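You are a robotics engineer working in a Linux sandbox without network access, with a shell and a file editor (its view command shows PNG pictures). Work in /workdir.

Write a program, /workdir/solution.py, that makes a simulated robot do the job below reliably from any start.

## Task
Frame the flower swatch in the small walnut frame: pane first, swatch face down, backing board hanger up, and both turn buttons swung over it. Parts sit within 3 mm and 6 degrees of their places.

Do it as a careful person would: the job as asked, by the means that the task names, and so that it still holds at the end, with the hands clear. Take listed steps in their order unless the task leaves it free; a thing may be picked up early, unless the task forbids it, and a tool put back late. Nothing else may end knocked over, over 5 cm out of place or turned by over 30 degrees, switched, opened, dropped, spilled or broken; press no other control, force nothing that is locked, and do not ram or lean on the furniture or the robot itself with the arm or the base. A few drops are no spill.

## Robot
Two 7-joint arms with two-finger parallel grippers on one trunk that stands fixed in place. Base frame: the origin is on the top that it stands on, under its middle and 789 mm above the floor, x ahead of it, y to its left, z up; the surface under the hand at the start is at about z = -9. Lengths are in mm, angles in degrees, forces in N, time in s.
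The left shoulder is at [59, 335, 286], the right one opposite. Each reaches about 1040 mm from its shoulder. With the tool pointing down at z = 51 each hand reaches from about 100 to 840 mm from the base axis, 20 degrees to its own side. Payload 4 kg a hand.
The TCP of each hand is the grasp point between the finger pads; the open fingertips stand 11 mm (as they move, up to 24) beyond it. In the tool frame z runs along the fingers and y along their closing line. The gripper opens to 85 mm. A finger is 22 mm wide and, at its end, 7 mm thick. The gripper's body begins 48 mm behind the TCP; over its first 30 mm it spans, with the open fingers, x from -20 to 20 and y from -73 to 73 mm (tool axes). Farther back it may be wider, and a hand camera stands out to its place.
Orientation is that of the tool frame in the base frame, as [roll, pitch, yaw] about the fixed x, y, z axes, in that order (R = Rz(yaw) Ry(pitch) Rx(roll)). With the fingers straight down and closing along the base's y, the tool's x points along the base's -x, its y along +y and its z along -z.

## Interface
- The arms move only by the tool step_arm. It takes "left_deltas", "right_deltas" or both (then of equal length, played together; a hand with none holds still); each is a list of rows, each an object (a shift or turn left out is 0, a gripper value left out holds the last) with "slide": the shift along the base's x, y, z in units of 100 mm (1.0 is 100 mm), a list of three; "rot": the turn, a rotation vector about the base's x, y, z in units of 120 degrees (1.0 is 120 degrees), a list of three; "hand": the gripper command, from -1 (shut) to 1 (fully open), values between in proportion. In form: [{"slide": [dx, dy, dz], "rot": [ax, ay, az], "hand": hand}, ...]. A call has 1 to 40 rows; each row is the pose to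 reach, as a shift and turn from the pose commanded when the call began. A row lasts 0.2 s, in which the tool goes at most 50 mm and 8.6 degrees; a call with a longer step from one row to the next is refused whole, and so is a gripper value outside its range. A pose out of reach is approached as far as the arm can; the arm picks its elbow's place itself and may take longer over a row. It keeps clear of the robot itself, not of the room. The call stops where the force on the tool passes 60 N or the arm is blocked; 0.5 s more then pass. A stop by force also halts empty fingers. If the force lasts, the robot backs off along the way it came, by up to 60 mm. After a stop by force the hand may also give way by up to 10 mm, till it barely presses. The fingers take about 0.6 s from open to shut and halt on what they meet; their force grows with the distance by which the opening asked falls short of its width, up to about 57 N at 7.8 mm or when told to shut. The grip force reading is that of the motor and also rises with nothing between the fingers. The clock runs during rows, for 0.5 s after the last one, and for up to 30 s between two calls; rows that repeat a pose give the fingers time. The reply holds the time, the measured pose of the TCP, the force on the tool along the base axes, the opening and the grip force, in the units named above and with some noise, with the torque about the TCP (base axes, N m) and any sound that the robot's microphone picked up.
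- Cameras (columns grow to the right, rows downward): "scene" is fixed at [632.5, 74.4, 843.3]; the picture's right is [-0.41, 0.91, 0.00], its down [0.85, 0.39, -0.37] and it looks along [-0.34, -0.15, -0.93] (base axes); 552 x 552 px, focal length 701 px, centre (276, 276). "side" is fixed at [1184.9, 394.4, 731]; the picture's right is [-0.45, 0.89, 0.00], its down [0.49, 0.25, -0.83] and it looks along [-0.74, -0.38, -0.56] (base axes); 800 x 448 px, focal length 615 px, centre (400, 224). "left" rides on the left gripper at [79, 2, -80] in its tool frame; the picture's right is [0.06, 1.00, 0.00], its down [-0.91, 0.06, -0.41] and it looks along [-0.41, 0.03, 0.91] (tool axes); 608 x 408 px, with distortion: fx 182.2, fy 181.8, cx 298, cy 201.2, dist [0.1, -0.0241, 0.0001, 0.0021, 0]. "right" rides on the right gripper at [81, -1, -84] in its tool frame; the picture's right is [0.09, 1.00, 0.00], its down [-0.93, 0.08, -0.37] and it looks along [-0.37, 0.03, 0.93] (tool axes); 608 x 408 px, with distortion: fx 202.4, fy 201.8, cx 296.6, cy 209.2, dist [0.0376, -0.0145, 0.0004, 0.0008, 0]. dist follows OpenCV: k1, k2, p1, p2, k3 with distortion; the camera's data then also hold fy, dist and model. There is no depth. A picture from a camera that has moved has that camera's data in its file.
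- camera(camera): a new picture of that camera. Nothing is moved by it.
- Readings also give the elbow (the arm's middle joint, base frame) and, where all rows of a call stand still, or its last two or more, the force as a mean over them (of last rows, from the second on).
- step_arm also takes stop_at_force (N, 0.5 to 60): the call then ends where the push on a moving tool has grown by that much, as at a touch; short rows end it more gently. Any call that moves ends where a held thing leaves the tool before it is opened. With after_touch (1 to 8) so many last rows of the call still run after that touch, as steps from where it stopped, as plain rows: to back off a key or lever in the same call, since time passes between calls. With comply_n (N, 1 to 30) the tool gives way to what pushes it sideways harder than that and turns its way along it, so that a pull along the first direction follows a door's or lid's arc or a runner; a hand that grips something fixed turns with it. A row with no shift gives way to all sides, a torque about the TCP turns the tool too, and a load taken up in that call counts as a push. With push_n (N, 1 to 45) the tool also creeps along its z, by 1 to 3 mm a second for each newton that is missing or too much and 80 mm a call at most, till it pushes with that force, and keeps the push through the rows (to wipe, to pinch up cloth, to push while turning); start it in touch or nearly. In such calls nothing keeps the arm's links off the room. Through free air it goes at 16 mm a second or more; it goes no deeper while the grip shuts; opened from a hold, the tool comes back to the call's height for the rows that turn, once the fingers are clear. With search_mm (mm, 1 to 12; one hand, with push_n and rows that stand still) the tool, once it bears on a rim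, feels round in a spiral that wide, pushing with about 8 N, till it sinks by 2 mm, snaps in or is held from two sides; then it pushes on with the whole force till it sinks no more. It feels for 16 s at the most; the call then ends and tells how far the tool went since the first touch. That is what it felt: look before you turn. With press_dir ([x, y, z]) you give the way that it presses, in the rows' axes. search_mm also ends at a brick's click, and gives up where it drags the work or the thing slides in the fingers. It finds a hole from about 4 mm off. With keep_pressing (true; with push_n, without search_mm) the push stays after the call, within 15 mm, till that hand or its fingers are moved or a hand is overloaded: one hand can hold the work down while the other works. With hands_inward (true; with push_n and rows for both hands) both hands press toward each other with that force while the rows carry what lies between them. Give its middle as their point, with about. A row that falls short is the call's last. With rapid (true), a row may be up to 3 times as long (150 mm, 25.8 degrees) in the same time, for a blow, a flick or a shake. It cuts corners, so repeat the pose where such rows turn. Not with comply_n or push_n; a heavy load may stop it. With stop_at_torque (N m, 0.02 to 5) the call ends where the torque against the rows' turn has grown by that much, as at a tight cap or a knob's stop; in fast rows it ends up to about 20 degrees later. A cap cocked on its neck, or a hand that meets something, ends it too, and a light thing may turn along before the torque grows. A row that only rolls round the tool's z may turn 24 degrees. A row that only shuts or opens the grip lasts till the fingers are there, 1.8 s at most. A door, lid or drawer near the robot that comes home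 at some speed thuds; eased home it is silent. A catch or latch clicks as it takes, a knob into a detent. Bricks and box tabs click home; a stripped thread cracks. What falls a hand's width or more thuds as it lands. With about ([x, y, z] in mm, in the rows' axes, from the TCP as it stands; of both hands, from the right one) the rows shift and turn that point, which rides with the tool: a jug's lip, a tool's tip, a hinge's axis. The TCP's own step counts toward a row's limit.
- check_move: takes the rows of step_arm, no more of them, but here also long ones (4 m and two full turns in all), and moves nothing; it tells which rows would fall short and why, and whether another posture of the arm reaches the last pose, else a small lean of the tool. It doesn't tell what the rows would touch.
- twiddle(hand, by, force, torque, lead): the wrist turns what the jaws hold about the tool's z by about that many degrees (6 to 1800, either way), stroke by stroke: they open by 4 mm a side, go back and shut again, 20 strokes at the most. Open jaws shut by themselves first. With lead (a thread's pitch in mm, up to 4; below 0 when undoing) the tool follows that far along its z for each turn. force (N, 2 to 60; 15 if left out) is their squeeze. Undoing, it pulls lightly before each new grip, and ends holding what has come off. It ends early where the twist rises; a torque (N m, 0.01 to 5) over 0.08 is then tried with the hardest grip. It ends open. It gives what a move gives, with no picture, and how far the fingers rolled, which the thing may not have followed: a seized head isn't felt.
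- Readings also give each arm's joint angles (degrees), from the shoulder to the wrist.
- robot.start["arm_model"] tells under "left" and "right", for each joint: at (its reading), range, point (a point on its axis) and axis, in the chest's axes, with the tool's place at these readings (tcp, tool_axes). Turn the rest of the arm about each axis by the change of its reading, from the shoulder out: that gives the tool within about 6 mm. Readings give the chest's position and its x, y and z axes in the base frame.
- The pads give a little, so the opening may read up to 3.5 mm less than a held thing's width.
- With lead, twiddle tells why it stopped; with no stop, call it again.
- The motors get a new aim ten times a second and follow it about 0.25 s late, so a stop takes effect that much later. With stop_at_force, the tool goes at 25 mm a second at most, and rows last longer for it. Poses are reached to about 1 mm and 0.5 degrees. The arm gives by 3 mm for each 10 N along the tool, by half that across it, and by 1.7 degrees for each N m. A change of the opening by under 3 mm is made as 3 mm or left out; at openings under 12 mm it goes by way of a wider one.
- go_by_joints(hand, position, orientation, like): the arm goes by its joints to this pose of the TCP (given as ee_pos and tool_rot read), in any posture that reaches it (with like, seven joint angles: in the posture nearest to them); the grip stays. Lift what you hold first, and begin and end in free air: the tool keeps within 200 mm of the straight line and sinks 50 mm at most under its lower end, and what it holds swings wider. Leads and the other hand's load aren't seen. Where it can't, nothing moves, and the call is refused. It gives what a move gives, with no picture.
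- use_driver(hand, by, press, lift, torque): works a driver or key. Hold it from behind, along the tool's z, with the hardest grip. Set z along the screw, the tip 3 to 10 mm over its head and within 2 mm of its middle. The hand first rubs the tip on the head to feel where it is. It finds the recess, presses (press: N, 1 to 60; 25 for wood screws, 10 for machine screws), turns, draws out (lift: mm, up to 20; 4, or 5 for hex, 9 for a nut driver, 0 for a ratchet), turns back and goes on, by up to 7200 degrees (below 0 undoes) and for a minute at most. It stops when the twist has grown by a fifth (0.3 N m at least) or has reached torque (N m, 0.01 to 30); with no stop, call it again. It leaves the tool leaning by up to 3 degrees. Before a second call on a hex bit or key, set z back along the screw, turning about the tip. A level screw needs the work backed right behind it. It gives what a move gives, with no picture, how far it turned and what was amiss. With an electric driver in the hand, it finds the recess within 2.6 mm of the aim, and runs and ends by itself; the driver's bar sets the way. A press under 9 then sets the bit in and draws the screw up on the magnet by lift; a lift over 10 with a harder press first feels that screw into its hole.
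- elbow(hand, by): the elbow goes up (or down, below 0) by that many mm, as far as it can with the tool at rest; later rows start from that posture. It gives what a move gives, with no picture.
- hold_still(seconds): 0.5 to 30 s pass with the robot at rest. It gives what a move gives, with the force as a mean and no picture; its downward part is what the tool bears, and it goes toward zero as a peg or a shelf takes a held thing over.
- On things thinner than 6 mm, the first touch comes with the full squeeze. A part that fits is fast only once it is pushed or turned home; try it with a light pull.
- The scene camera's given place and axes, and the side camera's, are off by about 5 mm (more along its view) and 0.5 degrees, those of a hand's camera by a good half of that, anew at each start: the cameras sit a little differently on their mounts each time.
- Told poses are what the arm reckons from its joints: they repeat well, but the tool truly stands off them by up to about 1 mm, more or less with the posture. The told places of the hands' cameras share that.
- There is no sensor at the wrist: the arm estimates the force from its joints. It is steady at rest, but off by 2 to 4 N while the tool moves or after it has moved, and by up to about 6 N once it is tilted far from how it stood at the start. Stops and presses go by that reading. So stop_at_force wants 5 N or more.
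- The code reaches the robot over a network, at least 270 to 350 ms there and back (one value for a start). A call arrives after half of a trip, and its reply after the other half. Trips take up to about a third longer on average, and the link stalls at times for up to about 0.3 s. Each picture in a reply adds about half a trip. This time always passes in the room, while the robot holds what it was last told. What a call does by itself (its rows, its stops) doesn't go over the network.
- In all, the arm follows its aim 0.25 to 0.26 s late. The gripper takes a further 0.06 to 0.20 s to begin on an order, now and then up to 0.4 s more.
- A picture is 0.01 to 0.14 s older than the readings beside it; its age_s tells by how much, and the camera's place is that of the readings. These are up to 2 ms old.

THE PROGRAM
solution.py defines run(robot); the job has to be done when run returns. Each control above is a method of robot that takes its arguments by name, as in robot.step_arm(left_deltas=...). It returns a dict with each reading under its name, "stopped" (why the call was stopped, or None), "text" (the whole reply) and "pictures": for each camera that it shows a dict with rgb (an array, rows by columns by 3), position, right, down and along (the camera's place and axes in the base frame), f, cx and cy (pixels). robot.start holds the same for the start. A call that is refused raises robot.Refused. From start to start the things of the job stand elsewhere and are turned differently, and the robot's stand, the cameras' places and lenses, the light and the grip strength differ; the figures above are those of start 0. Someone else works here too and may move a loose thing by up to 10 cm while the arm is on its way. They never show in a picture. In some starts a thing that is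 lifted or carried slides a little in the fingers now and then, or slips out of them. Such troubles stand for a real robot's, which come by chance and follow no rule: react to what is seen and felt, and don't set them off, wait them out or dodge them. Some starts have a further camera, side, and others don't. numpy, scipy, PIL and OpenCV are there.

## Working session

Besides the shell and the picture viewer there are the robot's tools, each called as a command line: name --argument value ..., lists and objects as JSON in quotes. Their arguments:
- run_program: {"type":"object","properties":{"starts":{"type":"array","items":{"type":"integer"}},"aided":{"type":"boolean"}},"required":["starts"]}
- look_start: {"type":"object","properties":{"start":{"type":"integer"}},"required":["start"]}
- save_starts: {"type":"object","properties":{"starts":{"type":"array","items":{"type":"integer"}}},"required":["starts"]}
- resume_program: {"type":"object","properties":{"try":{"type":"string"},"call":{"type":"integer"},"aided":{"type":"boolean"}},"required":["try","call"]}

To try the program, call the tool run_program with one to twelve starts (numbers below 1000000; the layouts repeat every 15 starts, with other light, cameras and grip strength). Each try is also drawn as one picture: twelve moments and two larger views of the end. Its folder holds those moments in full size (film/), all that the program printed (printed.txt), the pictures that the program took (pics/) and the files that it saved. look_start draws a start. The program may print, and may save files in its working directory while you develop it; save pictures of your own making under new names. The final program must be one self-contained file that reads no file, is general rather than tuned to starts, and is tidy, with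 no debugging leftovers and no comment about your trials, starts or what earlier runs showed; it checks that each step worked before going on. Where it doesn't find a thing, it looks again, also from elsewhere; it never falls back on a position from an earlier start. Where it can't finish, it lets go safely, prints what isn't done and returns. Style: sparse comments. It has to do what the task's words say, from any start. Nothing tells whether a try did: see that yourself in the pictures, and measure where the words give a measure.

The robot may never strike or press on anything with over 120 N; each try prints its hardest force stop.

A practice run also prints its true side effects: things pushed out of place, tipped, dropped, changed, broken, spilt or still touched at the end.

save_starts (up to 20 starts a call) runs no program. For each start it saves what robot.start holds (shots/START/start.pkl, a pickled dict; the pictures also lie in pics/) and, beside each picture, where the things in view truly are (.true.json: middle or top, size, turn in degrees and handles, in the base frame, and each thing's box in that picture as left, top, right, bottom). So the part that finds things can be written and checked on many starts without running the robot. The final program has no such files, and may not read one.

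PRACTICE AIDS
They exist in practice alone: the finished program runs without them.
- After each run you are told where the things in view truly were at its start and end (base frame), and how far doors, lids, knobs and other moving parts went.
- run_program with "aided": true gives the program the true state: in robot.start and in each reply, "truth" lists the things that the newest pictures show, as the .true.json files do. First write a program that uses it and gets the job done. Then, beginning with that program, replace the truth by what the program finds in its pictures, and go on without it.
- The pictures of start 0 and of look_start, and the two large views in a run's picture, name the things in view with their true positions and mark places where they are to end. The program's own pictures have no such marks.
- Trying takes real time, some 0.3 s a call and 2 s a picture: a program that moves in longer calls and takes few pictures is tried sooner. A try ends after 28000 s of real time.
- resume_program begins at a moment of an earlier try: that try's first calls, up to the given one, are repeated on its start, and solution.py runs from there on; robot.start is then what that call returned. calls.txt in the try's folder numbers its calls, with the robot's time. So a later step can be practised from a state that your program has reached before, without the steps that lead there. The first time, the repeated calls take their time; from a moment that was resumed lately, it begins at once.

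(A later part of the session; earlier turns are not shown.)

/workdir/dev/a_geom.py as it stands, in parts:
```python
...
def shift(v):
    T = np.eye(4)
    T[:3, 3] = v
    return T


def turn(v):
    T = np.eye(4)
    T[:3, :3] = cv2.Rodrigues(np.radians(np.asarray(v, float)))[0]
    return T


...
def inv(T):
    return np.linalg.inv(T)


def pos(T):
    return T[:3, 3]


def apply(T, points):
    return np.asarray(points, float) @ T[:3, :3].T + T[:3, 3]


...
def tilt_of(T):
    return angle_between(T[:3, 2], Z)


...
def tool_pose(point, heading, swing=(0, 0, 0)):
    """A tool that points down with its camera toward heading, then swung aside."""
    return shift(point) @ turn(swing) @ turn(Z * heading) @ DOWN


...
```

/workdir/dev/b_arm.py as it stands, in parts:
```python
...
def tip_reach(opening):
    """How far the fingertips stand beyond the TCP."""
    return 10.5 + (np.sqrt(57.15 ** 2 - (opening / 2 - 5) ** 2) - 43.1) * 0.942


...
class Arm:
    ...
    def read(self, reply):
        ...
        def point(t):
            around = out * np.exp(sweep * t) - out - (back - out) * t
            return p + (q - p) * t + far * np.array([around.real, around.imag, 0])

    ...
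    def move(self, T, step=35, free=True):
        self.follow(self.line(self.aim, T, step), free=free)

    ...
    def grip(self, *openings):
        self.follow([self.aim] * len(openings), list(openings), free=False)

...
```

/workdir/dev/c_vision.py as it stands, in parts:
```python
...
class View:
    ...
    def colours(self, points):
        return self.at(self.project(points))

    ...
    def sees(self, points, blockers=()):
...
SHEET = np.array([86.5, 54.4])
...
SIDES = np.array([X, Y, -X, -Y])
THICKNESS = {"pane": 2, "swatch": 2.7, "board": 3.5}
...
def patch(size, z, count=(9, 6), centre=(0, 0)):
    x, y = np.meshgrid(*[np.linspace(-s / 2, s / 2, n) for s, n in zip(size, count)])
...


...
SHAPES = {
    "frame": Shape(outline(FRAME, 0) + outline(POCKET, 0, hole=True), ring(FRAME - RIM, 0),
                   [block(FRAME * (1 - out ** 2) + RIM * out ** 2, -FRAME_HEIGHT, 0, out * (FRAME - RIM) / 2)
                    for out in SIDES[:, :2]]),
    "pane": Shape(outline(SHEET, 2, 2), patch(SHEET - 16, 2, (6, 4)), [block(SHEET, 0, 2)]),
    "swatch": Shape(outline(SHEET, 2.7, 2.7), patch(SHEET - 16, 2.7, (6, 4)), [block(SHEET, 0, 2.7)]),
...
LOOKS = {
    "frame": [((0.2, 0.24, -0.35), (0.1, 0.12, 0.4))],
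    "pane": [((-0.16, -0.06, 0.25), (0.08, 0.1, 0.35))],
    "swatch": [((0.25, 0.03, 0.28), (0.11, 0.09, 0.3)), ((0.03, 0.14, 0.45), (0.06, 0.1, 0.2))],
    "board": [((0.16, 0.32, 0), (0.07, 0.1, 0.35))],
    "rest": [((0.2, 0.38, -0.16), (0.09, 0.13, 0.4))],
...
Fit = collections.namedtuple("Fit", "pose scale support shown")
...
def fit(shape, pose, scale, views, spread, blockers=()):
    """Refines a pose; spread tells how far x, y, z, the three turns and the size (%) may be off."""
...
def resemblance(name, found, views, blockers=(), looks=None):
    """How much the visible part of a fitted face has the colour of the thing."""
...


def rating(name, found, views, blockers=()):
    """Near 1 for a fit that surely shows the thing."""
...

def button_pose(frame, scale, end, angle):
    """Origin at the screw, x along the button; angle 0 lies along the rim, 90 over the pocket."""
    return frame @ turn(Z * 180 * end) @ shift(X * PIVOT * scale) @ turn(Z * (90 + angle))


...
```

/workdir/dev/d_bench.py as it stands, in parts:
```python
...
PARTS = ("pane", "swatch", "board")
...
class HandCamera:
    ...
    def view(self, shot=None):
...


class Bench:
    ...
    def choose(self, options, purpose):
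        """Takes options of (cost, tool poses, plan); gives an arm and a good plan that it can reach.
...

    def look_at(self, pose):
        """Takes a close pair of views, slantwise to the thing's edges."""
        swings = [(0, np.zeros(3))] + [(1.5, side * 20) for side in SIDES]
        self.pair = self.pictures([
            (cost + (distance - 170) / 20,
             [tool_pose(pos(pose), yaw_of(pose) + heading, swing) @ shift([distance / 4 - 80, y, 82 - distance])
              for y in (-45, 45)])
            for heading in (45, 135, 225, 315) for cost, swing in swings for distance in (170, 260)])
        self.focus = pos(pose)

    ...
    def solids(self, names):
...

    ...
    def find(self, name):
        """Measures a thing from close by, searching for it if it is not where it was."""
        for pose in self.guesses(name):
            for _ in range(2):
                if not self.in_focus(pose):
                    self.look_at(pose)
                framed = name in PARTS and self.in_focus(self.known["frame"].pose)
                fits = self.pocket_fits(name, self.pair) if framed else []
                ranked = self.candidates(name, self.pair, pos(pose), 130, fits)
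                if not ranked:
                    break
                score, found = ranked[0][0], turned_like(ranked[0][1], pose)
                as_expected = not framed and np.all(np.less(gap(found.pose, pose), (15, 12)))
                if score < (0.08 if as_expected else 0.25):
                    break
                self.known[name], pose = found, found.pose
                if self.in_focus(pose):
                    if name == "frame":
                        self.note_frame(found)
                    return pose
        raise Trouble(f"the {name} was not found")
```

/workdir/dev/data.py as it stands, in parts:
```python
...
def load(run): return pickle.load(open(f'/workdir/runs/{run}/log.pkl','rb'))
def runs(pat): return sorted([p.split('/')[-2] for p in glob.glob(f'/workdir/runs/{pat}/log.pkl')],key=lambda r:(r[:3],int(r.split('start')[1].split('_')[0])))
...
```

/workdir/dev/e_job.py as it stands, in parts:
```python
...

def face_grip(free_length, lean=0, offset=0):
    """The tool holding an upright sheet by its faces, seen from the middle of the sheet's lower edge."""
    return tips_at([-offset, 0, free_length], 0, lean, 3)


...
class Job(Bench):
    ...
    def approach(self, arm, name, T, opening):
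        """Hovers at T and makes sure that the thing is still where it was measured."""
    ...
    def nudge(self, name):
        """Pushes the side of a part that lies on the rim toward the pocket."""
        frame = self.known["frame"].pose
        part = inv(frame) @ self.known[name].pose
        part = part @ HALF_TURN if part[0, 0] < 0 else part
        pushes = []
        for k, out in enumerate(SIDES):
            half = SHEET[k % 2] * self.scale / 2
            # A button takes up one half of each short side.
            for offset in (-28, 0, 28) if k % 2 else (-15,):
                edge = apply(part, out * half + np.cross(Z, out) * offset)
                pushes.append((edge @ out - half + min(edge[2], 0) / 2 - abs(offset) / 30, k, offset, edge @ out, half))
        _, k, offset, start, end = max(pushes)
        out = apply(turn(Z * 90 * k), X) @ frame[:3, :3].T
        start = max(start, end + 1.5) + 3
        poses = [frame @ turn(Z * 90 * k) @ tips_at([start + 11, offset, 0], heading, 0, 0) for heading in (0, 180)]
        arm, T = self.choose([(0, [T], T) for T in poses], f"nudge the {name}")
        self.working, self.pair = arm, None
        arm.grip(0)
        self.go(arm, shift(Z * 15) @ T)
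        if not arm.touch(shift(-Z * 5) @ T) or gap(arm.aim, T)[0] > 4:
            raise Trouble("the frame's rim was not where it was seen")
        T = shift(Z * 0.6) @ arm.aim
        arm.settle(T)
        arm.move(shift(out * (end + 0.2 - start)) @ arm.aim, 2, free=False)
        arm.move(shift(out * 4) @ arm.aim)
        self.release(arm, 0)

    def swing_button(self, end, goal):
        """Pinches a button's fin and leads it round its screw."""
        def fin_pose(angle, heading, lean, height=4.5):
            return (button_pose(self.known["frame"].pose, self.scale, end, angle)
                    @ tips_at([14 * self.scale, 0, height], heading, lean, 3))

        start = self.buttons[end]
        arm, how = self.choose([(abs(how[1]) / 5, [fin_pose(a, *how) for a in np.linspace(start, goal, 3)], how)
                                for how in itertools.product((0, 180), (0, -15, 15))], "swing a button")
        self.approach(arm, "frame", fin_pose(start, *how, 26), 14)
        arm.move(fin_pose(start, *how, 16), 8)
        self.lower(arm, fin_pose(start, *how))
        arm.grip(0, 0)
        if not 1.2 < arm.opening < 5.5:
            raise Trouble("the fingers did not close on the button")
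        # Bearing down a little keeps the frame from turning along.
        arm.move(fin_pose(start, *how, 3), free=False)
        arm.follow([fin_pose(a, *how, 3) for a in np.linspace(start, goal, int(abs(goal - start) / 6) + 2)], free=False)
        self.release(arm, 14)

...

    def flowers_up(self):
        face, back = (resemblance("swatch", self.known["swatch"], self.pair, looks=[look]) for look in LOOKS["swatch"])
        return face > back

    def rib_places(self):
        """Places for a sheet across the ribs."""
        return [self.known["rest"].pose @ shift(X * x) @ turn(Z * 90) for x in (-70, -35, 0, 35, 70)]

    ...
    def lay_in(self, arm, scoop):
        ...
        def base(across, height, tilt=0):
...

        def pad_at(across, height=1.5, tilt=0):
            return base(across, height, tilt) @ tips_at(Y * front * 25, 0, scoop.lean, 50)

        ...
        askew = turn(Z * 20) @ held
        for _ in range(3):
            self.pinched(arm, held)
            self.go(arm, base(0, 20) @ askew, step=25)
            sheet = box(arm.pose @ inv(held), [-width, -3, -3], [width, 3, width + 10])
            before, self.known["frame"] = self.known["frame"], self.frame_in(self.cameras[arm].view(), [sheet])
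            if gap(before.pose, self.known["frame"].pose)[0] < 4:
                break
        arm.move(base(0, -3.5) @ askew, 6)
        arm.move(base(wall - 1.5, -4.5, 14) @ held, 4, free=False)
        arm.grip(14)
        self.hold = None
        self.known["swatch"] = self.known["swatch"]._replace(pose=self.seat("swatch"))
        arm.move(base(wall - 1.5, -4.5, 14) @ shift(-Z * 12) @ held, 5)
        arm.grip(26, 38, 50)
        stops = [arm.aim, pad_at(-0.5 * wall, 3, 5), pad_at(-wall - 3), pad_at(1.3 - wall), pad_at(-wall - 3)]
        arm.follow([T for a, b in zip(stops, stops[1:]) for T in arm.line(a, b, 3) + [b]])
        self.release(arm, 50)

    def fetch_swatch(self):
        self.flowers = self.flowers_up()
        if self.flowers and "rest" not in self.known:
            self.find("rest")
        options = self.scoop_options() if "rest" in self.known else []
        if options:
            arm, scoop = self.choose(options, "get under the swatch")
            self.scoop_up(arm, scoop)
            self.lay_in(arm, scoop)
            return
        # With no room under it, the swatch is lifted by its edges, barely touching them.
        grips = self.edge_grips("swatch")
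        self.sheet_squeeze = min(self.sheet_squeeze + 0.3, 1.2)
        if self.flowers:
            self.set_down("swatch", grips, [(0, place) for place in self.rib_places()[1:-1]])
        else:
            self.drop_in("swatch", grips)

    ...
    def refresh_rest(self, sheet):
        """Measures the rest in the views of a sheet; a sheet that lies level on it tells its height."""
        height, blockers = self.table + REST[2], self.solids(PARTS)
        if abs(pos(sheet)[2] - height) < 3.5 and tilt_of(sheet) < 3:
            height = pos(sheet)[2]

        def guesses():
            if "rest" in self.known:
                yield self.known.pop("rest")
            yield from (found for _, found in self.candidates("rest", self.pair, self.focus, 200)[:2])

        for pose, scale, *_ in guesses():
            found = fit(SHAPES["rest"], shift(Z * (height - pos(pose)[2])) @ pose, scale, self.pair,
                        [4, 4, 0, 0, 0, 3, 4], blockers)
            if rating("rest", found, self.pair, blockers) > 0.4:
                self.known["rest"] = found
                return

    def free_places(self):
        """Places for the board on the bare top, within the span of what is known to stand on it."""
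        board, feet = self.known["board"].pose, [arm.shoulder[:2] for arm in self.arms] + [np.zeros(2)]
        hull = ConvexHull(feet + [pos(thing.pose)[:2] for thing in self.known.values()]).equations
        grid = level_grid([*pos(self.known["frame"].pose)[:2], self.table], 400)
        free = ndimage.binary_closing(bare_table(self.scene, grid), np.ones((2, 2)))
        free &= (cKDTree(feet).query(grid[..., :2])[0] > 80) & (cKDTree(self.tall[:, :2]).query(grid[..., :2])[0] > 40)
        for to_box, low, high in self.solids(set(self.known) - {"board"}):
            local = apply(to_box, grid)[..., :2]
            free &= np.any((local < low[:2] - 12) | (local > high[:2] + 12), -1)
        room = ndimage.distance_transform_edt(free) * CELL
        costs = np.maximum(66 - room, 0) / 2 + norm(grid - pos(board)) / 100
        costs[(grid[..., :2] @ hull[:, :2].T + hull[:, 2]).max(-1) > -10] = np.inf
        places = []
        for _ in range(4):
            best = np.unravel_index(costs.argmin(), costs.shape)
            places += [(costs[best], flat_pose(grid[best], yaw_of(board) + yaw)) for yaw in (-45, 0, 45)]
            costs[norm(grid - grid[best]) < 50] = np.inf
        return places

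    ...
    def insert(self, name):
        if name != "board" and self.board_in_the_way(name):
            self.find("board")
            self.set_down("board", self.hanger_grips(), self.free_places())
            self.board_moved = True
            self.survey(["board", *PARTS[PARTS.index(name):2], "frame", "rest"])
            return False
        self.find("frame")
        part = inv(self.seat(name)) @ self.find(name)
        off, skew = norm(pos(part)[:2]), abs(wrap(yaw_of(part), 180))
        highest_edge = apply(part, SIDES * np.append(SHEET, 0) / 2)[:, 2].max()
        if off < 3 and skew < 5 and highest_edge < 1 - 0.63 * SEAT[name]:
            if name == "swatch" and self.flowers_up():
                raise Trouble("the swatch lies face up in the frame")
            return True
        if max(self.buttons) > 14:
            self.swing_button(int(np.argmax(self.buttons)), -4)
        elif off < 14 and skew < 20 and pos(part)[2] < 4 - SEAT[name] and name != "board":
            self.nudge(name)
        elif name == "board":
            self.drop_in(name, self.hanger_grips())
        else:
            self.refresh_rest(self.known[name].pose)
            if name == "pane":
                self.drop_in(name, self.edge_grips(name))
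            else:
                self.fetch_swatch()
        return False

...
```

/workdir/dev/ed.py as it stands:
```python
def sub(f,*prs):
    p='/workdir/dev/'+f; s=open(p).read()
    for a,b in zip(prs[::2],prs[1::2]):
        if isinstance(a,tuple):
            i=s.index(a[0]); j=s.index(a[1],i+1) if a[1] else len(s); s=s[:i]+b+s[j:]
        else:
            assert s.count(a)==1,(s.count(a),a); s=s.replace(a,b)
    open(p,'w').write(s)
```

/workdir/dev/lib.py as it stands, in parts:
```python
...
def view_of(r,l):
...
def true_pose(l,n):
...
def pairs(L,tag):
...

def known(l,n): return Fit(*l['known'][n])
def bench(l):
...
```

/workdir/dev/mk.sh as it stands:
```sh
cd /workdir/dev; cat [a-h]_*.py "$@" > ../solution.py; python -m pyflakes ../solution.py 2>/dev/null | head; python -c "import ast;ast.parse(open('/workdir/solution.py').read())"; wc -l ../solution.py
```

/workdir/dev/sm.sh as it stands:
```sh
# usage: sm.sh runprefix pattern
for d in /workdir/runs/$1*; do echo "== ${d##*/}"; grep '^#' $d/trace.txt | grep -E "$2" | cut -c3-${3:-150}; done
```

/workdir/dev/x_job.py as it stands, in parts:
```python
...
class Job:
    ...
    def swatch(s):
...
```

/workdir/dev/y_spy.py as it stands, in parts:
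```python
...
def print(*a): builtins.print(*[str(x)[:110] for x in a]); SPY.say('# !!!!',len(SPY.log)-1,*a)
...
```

```bash
cd /workdir/dev && grep -A36 -m1 '# .* approach:swatch' ../runs/012_start14/trace.txt | grep -E '~ (sw|fr)|^#' | sed -E 's/ +/ /g' | cut -c1-100; sh sm.sh 012_start14 'find:swatch.*REL' 120 | sed -n 2p; sh sm.sh 012 'find:(pane|swatch).*REL|nudge' 200 | sed -E 's/sup.*REL//; s/[0-9]+ find://; s/ +/ /g' | grep -B1 -E '^[0-9]+ nudge' | grep -v '^--' | tr '\n' ';'; grep -B2 -m1 'Trying again: a pose was out' ../runs/012_start14/trace.txt | grep -o '^ *[a-z_:]* . [0-9]*\|out of reach,.*' | cut -c1-200
python - <<'E'
from ed import sub
sub('c_vision.py','def button_pose(','''def shows_flowers(swatch, views):
    """Whether the swatch's face is up: it is pink, or, washed out by glare, shows one pattern in both views."""
    grid = apply(swatch.pose, patch((SHEET - 18) * swatch.scale, THICKNESS["swatch"], (69, 37))).reshape(37, 69, 3)
    greys = [view.colours(grid)[..., 0] for view in views]
    details = [ndimage.gaussian_filter(grey, 1.2) - ndimage.gaussian_filter(grey, 3) for grey in greys]
    clear = ndimage.binary_erosion(np.all([view.sees(grid) for view in views], 0), iterations=2)
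    face, back = (resemblance("swatch", swatch, views, looks=[look]) for look in LOOKS["swatch"])
    return face > back or np.sum(details[0] * details[1] * clear) > 0.45 * clear.sum()


def button_pose(''')
sub('d_bench.py',
'''    def look_at(self, pose):
        """Takes a close pair of views, slantwise to the thing's edges."""
        swings = [(0, np.zeros(3))] + [(1.5, side * 20) for side in SIDES]
''','''    def look_at(self, pose, slants=(0, 20)):
        """Takes a close pair of views, diagonal to the thing's edges."""
        swings = [(slant / 13, side * slant) for slant in slants for side in SIDES[:4 if slant else 1]]
''',
'as_expected = not framed and np.all','as_expected = np.all')
sub('e_job.py',
('    def flowers_up(self)','    def rib_places'),'',
'''        self.flowers = self.flowers_up()
''','''        self.flowers = shows_flowers(self.known["swatch"], self.pair)
        if not self.flowers:
            self.look_at(self.known["swatch"].pose, slants=[35])
            self.flowers = shows_flowers(self.known["swatch"], self.pair)
''',
'and self.flowers_up():','and shows_flowers(self.known[name], self.pair):',
('        for pose, scale, *_ in guesses():','    def free_places'),'''        for guess in guesses():
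            level = shift(Z * (height - pos(guess.pose)[2])) @ guess.pose
            fits = [fit(SHAPES["rest"], level @ shift(Y * y), 1, self.pair, [3, 3, 0, 0, 0, 3, 2.5], blockers)
                    for y in range(-18, 19, 9)]
            scores = [rating("rest", found, self.pair, blockers) * (abs(found.scale - 1) < 0.12) for found in fits]
            if max(scores) > 0.3:
                self.known["rest"] = fits[np.argmax(scores)]
                return

''',
'def face_grip(','''def pusher(point, heading, swing):
    """Shut fingers for a push toward -x, with their lowest leading corner at point."""
    T = tool_pose(np.zeros(3), heading, swing)
    x, y, z = apply(T, patch((22, 14), tip_reach(0), (2, 2))).T
    return shift(np.subtract(point, [x.min(), y.mean(), z.min()])) @ T


def face_grip(''',
('        poses = [frame @ turn(Z * 90 * k) @ tips_at','        self.working, self.pair = arm, None\n        arm.grip(0)'),'''        swings = [np.zeros(3)] + [axis * lean for axis in (X, -X, -Y) for lean in (15, 28)]
        poses = [frame @ turn(Z * 90 * k) @ pusher([start, offset, 0], heading, swing)
                 for heading in (0, 180) for swing in swings]
        arm, T = self.choose([((180 - tilt_of(T)) / 8, [T], T) for T in poses], f"nudge the {name}")
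''',
'(0, -15, 15))], "swing a button")','(0, -15, 15, -28, 28))], "swing a button")')
E
cat > q.py <<'E'
exec(open('/workdir/dev/lib.py').read())
E=[]
for r in runs('01[12]*'):
    L=load(r)
    for tag in('pane','swatch'):
        for l,m in pairs(L,'/find:'+tag)[:5 if r=='012_start11' else 1]:
            P=true_pose(l,'rest'); b=bench(l); b.pair=[view_of(r,l),view_of(r,m)]; b.known[tag]=Fit(true_pose(l,tag),l['scale'],1,1); b.focus=pos(b.known[tag].pose)
            b.refresh_rest(b.known[tag].pose)
            if 'rest' not in b.known: print(r,tag,'none'); continue
            f=b.known['rest']; E.append([*np.abs(apply(inv(P),pos(f.pose))),rating('rest',f,b.pair,b.solids(PARTS))])
print(np.percentile(E,[0,5,50,90,100],axis=0))
E
python q.py
```

```text
# 27 approach:swatch right
 ~ swatch [165.0, -458.0, 10.0] 92.0 0 [8.0, 11.0]
 ~ swatch [158.0, -458.0, 20.0] 92.0 26 [8.0, 33.0]
# 27 pinched 2.8 [-0.2 2.5 -3.6]
 ~ swatch [293.0, -453.0, 34.0] 92.0 84 [8.0, 59.0]
 ~ swatch [296.0, -453.0, 33.0] 92.0 79 [8.0, 58.0]
 ~ swatch [295.0, -453.0, 34.0] 92.0 87 [8.0, 59.0]
# 27 scoop_up 35 1 6.8 0.0 -28 right
# 27 pinched 2.8 [ 5.9 0.6 -15.5]
 ~ swatch [204.0, -289.0, 50.0] -178.0 90 [25.0, 75.0]
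 ~ swatch [204.0, -288.0, 50.0] -178.0 90 [25.0, 75.0]
# 28 frame_in sup0.76 err[ 0.8 -0.3 -0.1] yaw0.3 tilt0.0/0
 ~ swatch [205.0, -288.0, 26.0] -178.0 90 [1.0, 51.0]
 ~ frame [205.0, -287.0, -1.0] -19.0 0 [-7.0, 6.0]
 ~ swatch [211.0, -273.0, 24.0] 162.0 104 [-1.0, 50.0]
 ~ frame [205.0, -287.0, 0.0] -18.0 0 [-7.0, 6.0]
 ~ swatch [209.0, -276.0, 24.0] 174.0 93 [-1.0, 49.0]
 ~ swatch [209.0, -275.0, 24.0] 173.0 90 [-1.0, 49.0]
30 find:swatch sup0.94 s0.926 err[ 0.3 -0.4  1.1] yaw0.3 tilt9.0/172 REL [0.2 1.5 4.9] 1.6 9.0
swatch [0.3 1.6 4.5] 1.8 7.2;48 nudge:swatch;   check_move l 14
   find:frame l 33
out of reach, approached as far as the arm can: row 3 (row 3: the arm would meet the other arm; short by 5.0 mm and 0.0 degrees)
[[ 1.17  0.    0.08  0.34]
 [ 2.04  0.05  0.09  0.52]
 [ 8.8   0.4   0.2   1.01]
 [13.86  0.83  0.48  1.35]
 [27.55  7.57  0.53  1.52]]
```

```bash
cd /workdir/dev && grep -A14 -m1 '# 28 frame_in' ../runs/012_start14/trace.txt | sed -E 's/\[ *-?[0-9]+ +-?[0-9].*//; s/ +/ /g' | cut -c1-100; grep -A14 -m1 '# 21 frame_in' ../runs/012_start9/trace.txt | grep '~ sw'; sed -i "s/^print(np.percentile.*//; s/; E.append(\(.*\))$/; e=\1; (e[1]>1.5 or e[3]<.6) and print(r,tag,np.array(e),f.scale)/" q.py; python q.py
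```

```text
# 28 frame_in sup0.76 err[ 0.8 -0.3 -0.1] yaw0.3 tilt0.0/0
 lay_in r 7 t 248.8 [215.4, -287.8, 58.6] F [-2.4, 1.8, 1.6] o 2.8 80.1 
 ~ swatch [205.0, -288.0, 26.0] -178.0 90 [1.0, 51.0]
 lay_in r 9 t 251.6 [218.9, -281.0, 56.5] F [-2.1, -0.1, 2.8] o 2.8 80.3 
 ~ frame [205.0, -287.0, -1.0] -19.0 0 [-7.0, 6.0]
 ~ pane [206.0, -287.0, -2.0] 160.0 0 [-3.0, -1.0]
 ~ swatch [211.0, -273.0, 24.0] 162.0 104 [-1.0, 50.0]
 ~ canvas [250.0, -67.0, 1.0] -1.0 0 [-6.0, 9.0]
 lay_in r 2 t 253.0 [218.9, -281.0, 56.1] F [-2.3, 0.1, 1.9] o 14.0 0.1 
 ~ frame [205.0, -287.0, 0.0] -18.0 0 [-7.0, 6.0]
 ~ pane [206.0, -287.0, -2.0] 161.0 0 [-3.0, -1.0]
 ~ swatch [209.0, -276.0, 24.0] 174.0 93 [-1.0, 49.0]
 lay_in r 6 t 255.0 [219.6, -278.1, 44.6] F [-3.2, 0.4, 1.4] o 14.0 0.1 
 ~ swatch [209.0, -275.0, 24.0] 173.0 90 [-1.0, 49.0]
 lay_in r 4 t 257.3 [219.7, -278.1, 44.7] F [-3.2, 0.4, 1.4] o 50.0 0.0 
      ~ swatch [250.0, -216.0, 32.0] -151.0 89 [4.0, 60.0]
      ~ swatch [247.0, -196.0, 30.0] -171.0 102 [3.0, 58.0]
      ~ swatch [247.0, -198.0, 27.0] -170.0 108 [0.0, 54.0]
      ~ swatch [248.0, -198.0, 27.0] -170.0 108 [0.0, 54.0]
      ~ swatch [249.0, -206.0, 23.0] -170.0 129 [0.0, 45.0]
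      ~ swatch [250.0, -215.0, 2.0] -171.0 180 [0.0, 3.0]
011_start5 pane [18.33  7.57  0.16  0.74] 0.9101824079094835
011_start12 pane [9.72 0.46 0.15 0.56] 1.0304522779567773
011_start14 pane [5.37 1.53 0.09 1.09] 1.071709496703646
012_start11 pane [1.17 0.6  0.24 0.43] 1.0714289410294338
012_start11 swatch [15.11  0.37  0.25  0.56] 1.06731736033909
012_start11 swatch [27.55  0.    0.25  0.34] 1.0653178033762567
012_start11 swatch [14.21  0.19  0.25  0.56] 1.066887691918129
012_start11 swatch [9.43 4.94 0.25 0.68] 0.9388327527503996
012_start14 swatch [5.18 0.45 0.25 0.52] 1.0608011194367861
```

```bash
cd /workdir/dev && python - <<'E'
from ed import sub
sub('e_job.py',('            scores = [rating("rest"','    def free_places'),'''            found = max(fits, key=lambda one: one.support * (abs(one.scale - 1) < 0.12)
                        * resemblance("rest", one, self.pair, blockers) ** 0.15)
            if rating("rest", found, self.pair, blockers) > 0.2:
                self.known["rest"] = found
                return

''','base(0, -3.5) @ askew','base(0, -2.5) @ askew','arm.move(base(wall - 1.5, -4.5, 14) @ held','arm.move(base(wall - 2, -3, 14) @ held','base(wall - 1.5, -4.5, 14) @ shift(-Z * 12)','base(wall - 2, -3, 14) @ shift(-Z * 13)','height=1.5, tilt=0','height=1.1, tilt=0')
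E
sed -i 's/\[:5 if/[:9 if/; s/e\[3\]<.6/e[3]<.4/' q.py; python q.py; sh mk.sh y_spy.py
```

```text
011_start5 pane [18.33  7.57  0.16  0.74] 0.9101824079094835
011_start14 pane [5.37 1.53 0.09 1.09] 1.071709496703646
012_start11 swatch [27.55  0.    0.25  0.34] 1.0653178033762567
012_start11 swatch [9.43 4.94 0.25 0.68] 0.9388327527503996
012_start14 swatch [5.26 3.01 0.25 0.52] 0.9898100021274998
1442 ../solution.py
```

run_program --starts '[2,11,13,14,29,26,28,24]' --aided true

```text
start 2: the program ran to its end; ended at 428 s after 229 calls; force stops 0; side effects: none; picture: runs/013_start2/film.png
truly, at the start (base frame, mm): small walnut frame middle [385.0, -15.0, 7.0], turned 39.0 degrees; acrylic pane middle [494.0, -95.0, 18.0], turned -48.0 degrees; flower swatch middle [341.0, -183.0, 19.0], turned 120.0 degrees; backing board middle [358.0, -21.0, 22.0], turned -19.0 degrees; ribbed rest middle [419.0, -137.0, 9.0], turned 30.0 degrees; right turn button middle [421.0, 27.0, 19.0], turned to 0.0 degrees (shut 90.0, open 0.0); left turn button middle [350.0, -57.0, 19.0], turned to 0.0 degrees (shut 90.0, open 0.0); small canvas middle [202.0, 159.0, 8.0], turned 34.0 degrees; teal dotted cotton middle [203.0, 160.0, 0.0], its own corners [[165.0, -31.0, 0.0], [390.0, 120.0, 0.0], [240.0, 346.0, 0.0], [15.0, 195.0, 1.0]], 100% lying open
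truly, at the end (base frame, mm): small walnut frame middle [386.0, -16.0, 7.0], turned 39.0 degrees; acrylic pane middle [386.0, -16.0, 5.0], turned 39.0 degrees; flower swatch middle [386.0, -17.0, 8.0], turned 39.0 degrees; backing board middle [386.0, -15.0, 16.0], turned 39.0 degrees; left turn button middle [352.0, -44.0, 19.0], turned to 89.6 degrees (shut 90.0, open 0.0); right turn button middle [420.0, 12.0, 19.0], turned to 90.4 degrees (shut 90.0, open 0.0); ribbed rest middle [420.0, -137.0, 9.0], turned 30.0 degrees; small canvas middle [202.0, 159.0, 8.0], turned 34.0 degrees; teal dotted cotton middle [203.0, 160.0, 0.0], its own corners [[165.0, -31.0, 0.0], [390.0, 120.0, 0.0], [240.0, 346.0, 0.0], [15.0, 195.0, 1.0]], 100% lying open; sponge middle [196.0, 437.0, 16.0]
truly, parts that move: right turn button turns from 90 (shut) to 0 (open) degrees: 0 at the start, 0 to 90.4 on the way, 90.4 at the end; left turn button turns from 90 (shut) to 0 (open) degrees: 0 at the start, 0 to 89.6 on the way, 89.6 at the end
The swatch is framed.

start 11: the program ran to its end; ended at 377 s after 200 calls; force stops 0; side effects: none; picture: runs/013_start11/film.png
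truly, at the start (base frame, mm): small walnut frame middle [389.0, 51.0, 5.0], turned 53.0 degrees; acrylic pane middle [503.0, -55.0, 17.0], turned -57.0 degrees; flower swatch middle [361.0, -154.0, 17.0], turned 126.0 degrees; backing board middle [407.0, 19.0, 18.0], turned -104.0 degrees; ribbed rest middle [430.0, -103.0, 7.0], turned 36.0 degrees; right turn button middle [411.0, 97.0, 16.0], turned to 0.0 degrees (shut 90.0, open 0.0); left turn button middle [367.0, 5.0, 16.0], turned to 0.0 degrees (shut 90.0, open 0.0); pen pot middle [229.0, -254.0, 48.0], turned -73.0 degrees; small canvas middle [229.0, 187.0, 8.0], turned 40.0 degrees; teal dotted cotton middle [229.0, 187.0, -1.0], its own corners [[211.0, -6.0, -1.0], [420.0, 166.0, -1.0], [249.0, 377.0, -1.0], [40.0, 205.0, 0.0]], 100% lying open
truly, at the end (base frame, mm): small walnut frame middle [388.0, 53.0, 5.0], turned 53.0 degrees; acrylic pane middle [389.0, 53.0, 4.0], turned 53.0 degrees; flower swatch middle [389.0, 53.0, 6.0], turned -127.0 degrees; backing board middle [388.0, 53.0, 14.0], turned -127.0 degrees; left turn button middle [364.0, 21.0, 16.0], turned to 89.1 degrees (shut 90.0, open 0.0); right turn button middle [413.0, 85.0, 16.0], turned to 91.0 degrees (shut 90.0, open 0.0); ribbed rest middle [430.0, -104.0, 7.0], turned 36.0 degrees; small canvas middle [229.0, 187.0, 8.0], turned 40.0 degrees; teal dotted cotton middle [229.0, 187.0, -1.0], its own corners [[211.0, -6.0, -1.0], [420.0, 166.0, -1.0], [249.0, 377.0, -1.0], [40.0, 205.0, 0.0]], 100% lying open; pen pot middle [229.0, -254.0, 48.0], turned -73.0 degrees
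truly, parts that move: right turn button turns from 90 (shut) to 0 (open) degrees: 0 at the start, 0 to 91.1 on the way, 91 at the end; left turn button turns from 90 (shut) to 0 (open) degrees: 0 at the start, 0 to 89.2 on the way, 89.1 at the end
The swatch is framed.

start 13: the program ran to its end; ended at 370 s after 195 calls; force stops 0; side effects: none; picture: runs/013_start13/film.png
truly, at the start (base frame, mm): small walnut frame middle [308.0, -204.0, 5.0], turned -22.0 degrees; acrylic pane middle [362.0, -340.0, 15.0], turned -111.0 degrees; flower swatch middle [189.0, -321.0, 15.0], turned 84.0 degrees; backing board middle [312.0, -285.0, 20.0], turned -38.0 degrees; right turn button middle [357.0, -213.0, 15.0], turned to 0.0 degrees (shut 90.0, open 0.0); small canvas middle [283.0, 20.0, 6.0], turned 6.0 degrees; teal dotted cotton middle [284.0, 20.0, -1.0], its own corners [[161.0, -130.0, -1.0], [430.0, -103.0, -1.0], [405.0, 167.0, -1.0], [136.0, 140.0, -1.0]], 100% lying open; left turn button middle [258.0, -194.0, 15.0], turned to 0.0 degrees (shut 90.0, open 0.0); ribbed rest middle [276.0, -331.0, 6.0], turned -6.0 degrees; sponge middle [392.0, 222.0, 15.0]
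truly, at the end (base frame, mm): small walnut frame middle [306.0, -204.0, 5.0], turned -21.0 degrees; acrylic pane middle [307.0, -203.0, 3.0], turned -21.0 degrees; flower swatch middle [306.0, -204.0, 5.0], turned -21.0 degrees; backing board middle [307.0, -204.0, 13.0], turned -21.0 degrees; left turn button middle [269.0, -189.0, 15.0], turned to 88.9 degrees (shut 90.0, open 0.0); right turn button middle [343.0, -218.0, 15.0], turned to 89.8 degrees (shut 90.0, open 0.0); ribbed rest middle [272.0, -330.0, 6.0], turned -6.0 degrees; small canvas middle [283.0, 20.0, 6.0], turned 6.0 degrees; teal dotted cotton middle [284.0, 20.0, -1.0], its own corners [[161.0, -130.0, -1.0], [430.0, -103.0, -1.0], [405.0, 167.0, -1.0], [136.0, 140.0, -1.0]], 100% lying open; sponge middle [392.0, 222.0, 15.0]
truly, parts that move: right turn button turns from 90 (shut) to 0 (open) degrees: 0 at the start, 0 to 89.9 on the way, 89.8 at the end; left turn button turns from 90 (shut) to 0 (open) degrees: 0 at the start, 0 to 88.9 on the way, 88.9 at the end
The swatch is framed.

start 14: the program ran to its end; ended at 504 s after 336 calls; force stops 0; side effects: none; picture: runs/013_start14/film.png
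truly, at the start (base frame, mm): small walnut frame middle [204.0, -288.0, 0.0], turned -18.0 degrees; acrylic pane middle [362.0, -455.0, 9.0], turned 104.0 degrees; flower swatch middle [172.0, -457.0, 10.0], turned 92.0 degrees; backing board middle [234.0, -207.0, 14.0], turned 27.0 degrees; glue bottle middle [406.0, -299.0, 80.0], turned 126.0 degrees; pen pot middle [431.0, -66.0, 42.0], turned 136.0 degrees; ribbed rest middle [266.0, -453.0, 1.0], turned 2.0 degrees; teal dotted cotton middle [294.0, -104.0, -7.0], its own corners [[155.0, -241.0, -7.0], [426.0, -242.0, -7.0], [429.0, 29.0, -7.0], [159.0, 31.0, -7.0]], 100% lying open; small canvas middle [250.0, -67.0, 1.0], turned -1.0 degrees; sponge middle [404.0, 142.0, 9.0]; right turn button middle [255.0, -294.0, 10.0], turned to 0.0 degrees (shut 90.0, open 0.0); left turn button middle [154.0, -282.0, 10.0], turned to 0.0 degrees (shut 90.0, open 0.0)
truly, at the end (base frame, mm): small walnut frame middle [207.0, -288.0, 0.0], turned -18.0 degrees; acrylic pane middle [207.0, -288.0, -2.0], turned 162.0 degrees; flower swatch middle [207.0, -289.0, 0.0], turned 161.0 degrees; backing board middle [206.0, -289.0, 8.0], turned -19.0 degrees; right turn button middle [257.0, -295.0, 10.0], turned to 0.0 degrees (shut 90.0, open 0.0); left turn button middle [156.0, -282.0, 10.0], turned to 0.0 degrees (shut 90.0, open 0.0); teal dotted cotton middle [294.0, -104.0, -7.0], its own corners [[156.0, -240.0, -7.0], [426.0, -242.0, -7.0], [429.0, 29.0, -7.0], [159.0, 31.0, -7.0]], 100% lying open; small canvas middle [250.0, -67.0, 1.0], turned -1.0 degrees; glue bottle middle [406.0, -299.0, 80.0], turned 126.0 degrees; pen pot middle [431.0, -66.0, 42.0], turned 136.0 degrees; ribbed rest middle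 [262.0, -454.0, 1.0], turned 2.0 degrees; sponge middle [404.0, 142.0, 9.0]
truly, parts that move: right turn button turns from 90 (shut) to 0 (open) degrees: 0 at the start, 0 to 0 on the way, 0 at the end; left turn button turns from 90 (shut) to 0 (open) degrees: 0 at the start, 0 to 0 on the way, 0 at the end
Trying again: stopped in row 13 (left hand): the held thing left the tool; the commanded pose is now the measu
Trying again: neither hand can swing a button
Trying again: neither hand can swing a button
Trying again: neither hand can swing a button
Trying again: neither hand can swing a button
Trying again: neither hand can swing a button
Trying again: neither hand can swing a button
Trying again: neither hand can swing a button
Trying again: neither hand can swing a button
Trying again: neither hand can swing a button
Trying again: neither hand can swing a button
Trying again: neither hand can swing a button
Trying again: neither hand can swing a button
Not done: swinging both buttons over the board

start 29: the program ran to its end; ended at 443 s after 307 calls; force stops 0; side effects: none; picture: runs/013_start29/film.png
truly, at the start (base frame, mm): small walnut frame middle [204.0, -288.0, 0.0], turned -18.0 degrees; acrylic pane middle [362.0, -455.0, 9.0], turned 104.0 degrees; flower swatch middle [172.0, -457.0, 10.0], turned 92.0 degrees; backing board middle [234.0, -207.0, 14.0], turned 27.0 degrees; pen pot middle [431.0, -66.0, 42.0], turned 136.0 degrees; sponge middle [404.0, 142.0, 9.0]; ribbed rest middle [266.0, -453.0, 1.0], turned 2.0 degrees; glue bottle middle [406.0, -299.0, 80.0], turned 126.0 degrees; teal dotted cotton middle [294.0, -104.0, -7.0], its own corners [[155.0, -241.0, -7.0], [426.0, -242.0, -7.0],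 [429.0, 29.0, -7.0], [159.0, 31.0, -7.0]], 100% lying open; small canvas middle [250.0, -67.0, 1.0], turned -1.0 degrees
truly, at the end (base frame, mm): small walnut frame middle [205.0, -286.0, 0.0], turned -19.0 degrees; acrylic pane middle [206.0, -285.0, -2.0], turned 161.0 degrees; flower swatch middle [205.0, -285.0, 0.0], turned 161.0 degrees; backing board middle [206.0, -285.0, 8.0], turned -19.0 degrees; left turn button middle [155.0, -279.0, 10.0], turned to 0.0 degrees (shut 90.0, open 0.0); right turn button middle [256.0, -293.0, 10.0], turned to 0.0 degrees (shut 90.0, open 0.0); ribbed rest middle [265.0, -453.0, 1.0], turned 2.0 degrees; glue bottle middle [406.0, -299.0, 80.0], turned 126.0 degrees; teal dotted cotton middle [294.0, -104.0, -7.0], its own corners [[155.0, -241.0, -7.0], [426.0, -242.0, -7.0], [429.0, 29.0, -7.0], [159.0, 31.0, -7.0]], 100% lying open; small canvas middle [250.0, -67.0, 1.0], turned -1.0 degrees; pen pot middle [431.0, -66.0, 42.0], turned 136.0 degrees
truly, parts that move: left turn button turns from 90 (shut) to 0 (open) degrees: 0 at the start, 0 to 0 on the way, 0 at the end; right turn button turns from 90 (shut) to 0 (open) degrees: 0 at the start, 0 to 0 on the way, 0 at the end
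Trying again: neither hand can swing a button
Trying again: neither hand can swing a button
Trying again: neither hand can swing a button
Trying again: neither hand can swing a button
Trying again: neither hand can swing a button
Trying again: neither hand can swing a button
Trying again: neither hand can swing a button
Trying again: neither hand can swing a button
Trying again: neither hand can swing a button
Trying again: neither hand can swing a button
Trying again: neither hand can swing a button
Trying again: neither hand can swing a button
Not done: swinging both buttons over the board

start 26: the program ran to its end; ended at 356 s after 183 calls; force stops 0; side effects: none; picture: runs/013_start26/film.png
truly, at the start (base frame, mm): small walnut frame middle [389.0, 51.0, 5.0], turned 53.0 degrees; acrylic pane middle [503.0, -55.0, 17.0], turned -57.0 degrees; flower swatch middle [361.0, -154.0, 17.0], turned 126.0 degrees; backing board middle [407.0, 19.0, 18.0], turned -104.0 degrees; ribbed rest middle [430.0, -103.0, 7.0], turned 36.0 degrees; right turn button middle [411.0, 97.0, 16.0], turned to 0.0 degrees (shut 90.0, open 0.0); pen pot middle [229.0, -254.0, 48.0], turned -73.0 degrees; left turn button middle [367.0, 5.0, 16.0], turned to 0.0 degrees (shut 90.0, open 0.0); small canvas middle [229.0, 187.0, 8.0], turned 40.0 degrees; teal dotted cotton middle [229.0, 187.0, -1.0], its own corners [[211.0, -6.0, -1.0], [420.0, 166.0, -1.0], [249.0, 377.0, -1.0], [40.0, 205.0, 0.0]], 100% lying open
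truly, at the end (base frame, mm): small walnut frame middle [387.0, 54.0, 5.0], turned 56.0 degrees; acrylic pane middle [387.0, 55.0, 4.0], turned 56.0 degrees; flower swatch middle [387.0, 54.0, 6.0], turned -123.0 degrees; backing board middle [387.0, 54.0, 14.0], turned -123.0 degrees; right turn button middle [409.0, 88.0, 16.0], turned to 90.0 degrees (shut 90.0, open 0.0); left turn button middle [365.0, 20.0, 16.0], turned to 87.8 degrees (shut 90.0, open 0.0); ribbed rest middle [430.0, -104.0, 7.0], turned 36.0 degrees; small canvas middle [229.0, 187.0, 8.0], turned 40.0 degrees; teal dotted cotton middle [229.0, 187.0, -1.0], its own corners [[211.0, -6.0, -1.0], [420.0, 166.0, -1.0], [249.0, 377.0, -1.0], [40.0, 205.0, 0.0]], 100% lying open; pen pot middle [229.0, -254.0, 48.0], turned -73.0 degrees; sponge middle [171.0, 467.0, 15.0]
truly, parts that move: right turn button turns from 90 (shut) to 0 (open) degrees: 0 at the start, 0 to 90 on the way, 90 at the end; left turn button turns from 90 (shut) to 0 (open) degrees: 0 at the start, 0 to 87.8 on the way, 87.8 at the end
The swatch is framed.

start 28: the program ran to its end; ended at 400 s after 209 calls; force stops 0; side effects: none; picture: runs/013_start28/film.png
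truly, at the start (base frame, mm): small walnut frame middle [308.0, -204.0, 5.0], turned -22.0 degrees; acrylic pane middle [362.0, -340.0, 15.0], turned -111.0 degrees; flower swatch middle [189.0, -321.0, 15.0], turned 84.0 degrees; backing board middle [312.0, -285.0, 20.0], turned -38.0 degrees; right turn button middle [357.0, -213.0, 15.0], turned to 0.0 degrees (shut 90.0, open 0.0); small canvas middle [283.0, 20.0, 6.0], turned 6.0 degrees; teal dotted cotton middle [284.0, 20.0, -1.0], its own corners [[161.0, -130.0, -1.0], [430.0, -103.0, -1.0], [405.0, 167.0, -1.0], [136.0, 140.0, -1.0]], 100% lying open; ribbed rest middle [276.0, -331.0, 6.0], turned -6.0 degrees; left turn button middle [258.0, -194.0, 15.0], turned to 0.0 degrees (shut 90.0, open 0.0); sponge middle [392.0, 222.0, 15.0]
truly, at the end (base frame, mm): small walnut frame middle [306.0, -205.0, 5.0], turned -19.0 degrees; acrylic pane middle [307.0, -204.0, 3.0], turned -19.0 degrees; flower swatch middle [306.0, -205.0, 5.0], turned -18.0 degrees; backing board middle [307.0, -204.0, 13.0], turned -18.0 degrees; left turn button middle [269.0, -192.0, 15.0], turned to 88.3 degrees (shut 90.0, open 0.0); right turn button middle [344.0, -218.0, 15.0], turned to 89.5 degrees (shut 90.0, open 0.0); ribbed rest middle [272.0, -330.0, 6.0], turned -6.0 degrees; small canvas middle [283.0, 20.0, 6.0], turned 6.0 degrees; teal dotted cotton middle [284.0, 20.0, -1.0], its own corners [[161.0, -130.0, -1.0], [430.0, -103.0, -1.0], [405.0, 167.0, -1.0], [136.0, 140.0, -1.0]], 100% lying open; sponge middle [392.0, 222.0, 15.0]
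truly, parts that move: right turn button turns from 90 (shut) to 0 (open) degrees: 0 at the start, 0 to 89.5 on the way, 89.5 at the end; left turn button turns from 90 (shut) to 0 (open) degrees: 0 at the start, 0 to 88.3 on the way, 88.3 at the end
The swatch is framed.

start 24: the program ran to its end; ended at 409 s after 213 calls; force stops 0; side effects: none; picture: runs/013_start24/film.png
truly, at the start (base frame, mm): small walnut frame middle [250.0, -216.0, 1.0], turned 10.0 degrees; acrylic pane middle [459.0, -295.0, 12.0], turned -67.0 degrees; flower swatch middle [284.0, -325.0, 12.0], turned 100.0 degrees; backing board middle [199.0, -377.0, 1.0], turned -96.0 degrees; glue bottle middle [439.0, -120.0, 82.0], turned 114.0 degrees; right turn button middle [302.0, -196.0, 13.0], turned to 0.0 degrees (shut 90.0, open 0.0); small canvas middle [277.0, 17.0, 3.0], turned 14.0 degrees; teal dotted cotton middle [277.0, 17.0, -6.0], its own corners [[177.0, -149.0, -6.0], [440.0, -84.0, -6.0], [376.0, 180.0, -6.0], [114.0, 114.0, -5.0]], 100% lying open; ribbed rest middle [373.0, -309.0, 2.0], turned 10.0 degrees; left turn button middle [198.0, -235.0, 13.0], turned to 0.0 degrees (shut 90.0, open 0.0); sponge middle [305.0, 234.0, 10.0]
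truly, at the end (base frame, mm): small walnut frame middle [250.0, -213.0, 1.0], turned 11.0 degrees; acrylic pane middle [250.0, -212.0, -1.0], turned 11.0 degrees; flower swatch middle [250.0, -212.0, 2.0], turned -169.0 degrees; backing board middle [250.0, -213.0, 11.0], turned 11.0 degrees; left turn button middle [206.0, -221.0, 13.0], turned to 88.4 degrees (shut 90.0, open 0.0); right turn button middle [293.0, -205.0, 13.0], turned to 90.6 degrees (shut 90.0, open 0.0); ribbed rest middle [373.0, -309.0, 2.0], turned 10.0 degrees; glue bottle middle [439.0, -120.0, 82.0], turned 114.0 degrees; small canvas middle [277.0, 17.0, 3.0], turned 14.0 degrees; teal dotted cotton middle [277.0, 17.0, -6.0], its own corners [[177.0, -149.0, -6.0], [440.0, -84.0, -6.0], [376.0, 180.0, -6.0], [114.0, 114.0, -5.0]], 100% lying open
truly, parts that move: right turn button turns from 90 (shut) to 0 (open) degrees: 0 at the start, 0 to 90.6 on the way, 90.6 at the end; left turn button turns from 90 (shut) to 0 (open) degrees: 0 at the start, 0 to 88.4 on the way, 88.4 at the end
The swatch is framed.
```

```bash
cd /workdir/dev && python - <<'E'
from ed import sub
sub('e_job.py',('        start = self.buttons[end]','        self.approach(arm, "frame"'),'''        # Where the arm has no room for the whole swing, it takes more than one stroke.
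        start, options = self.buttons[end], []
        for share, *how in itertools.product((1, 0.55, 0.3), (0, 180), (0, -15, 15, -26, 26, -36, 36)):
            stop = start + (goal - start) * share
            options.append((abs(how[1]) / 5 + 12 * (1 - share),
                            [fin_pose(a, *how) for a in np.linspace(start, stop, 3)], (stop, how)))
        arm, (stop, how) = self.choose(options, "swing a button")
''','np.linspace(start, goal, int(abs(goal - start) / 6) + 2)','np.linspace(start, stop, int(abs(stop - start) / 6) + 2)')
E
sh mk.sh y_spy.py
```

```text
1446 ../solution.py
```

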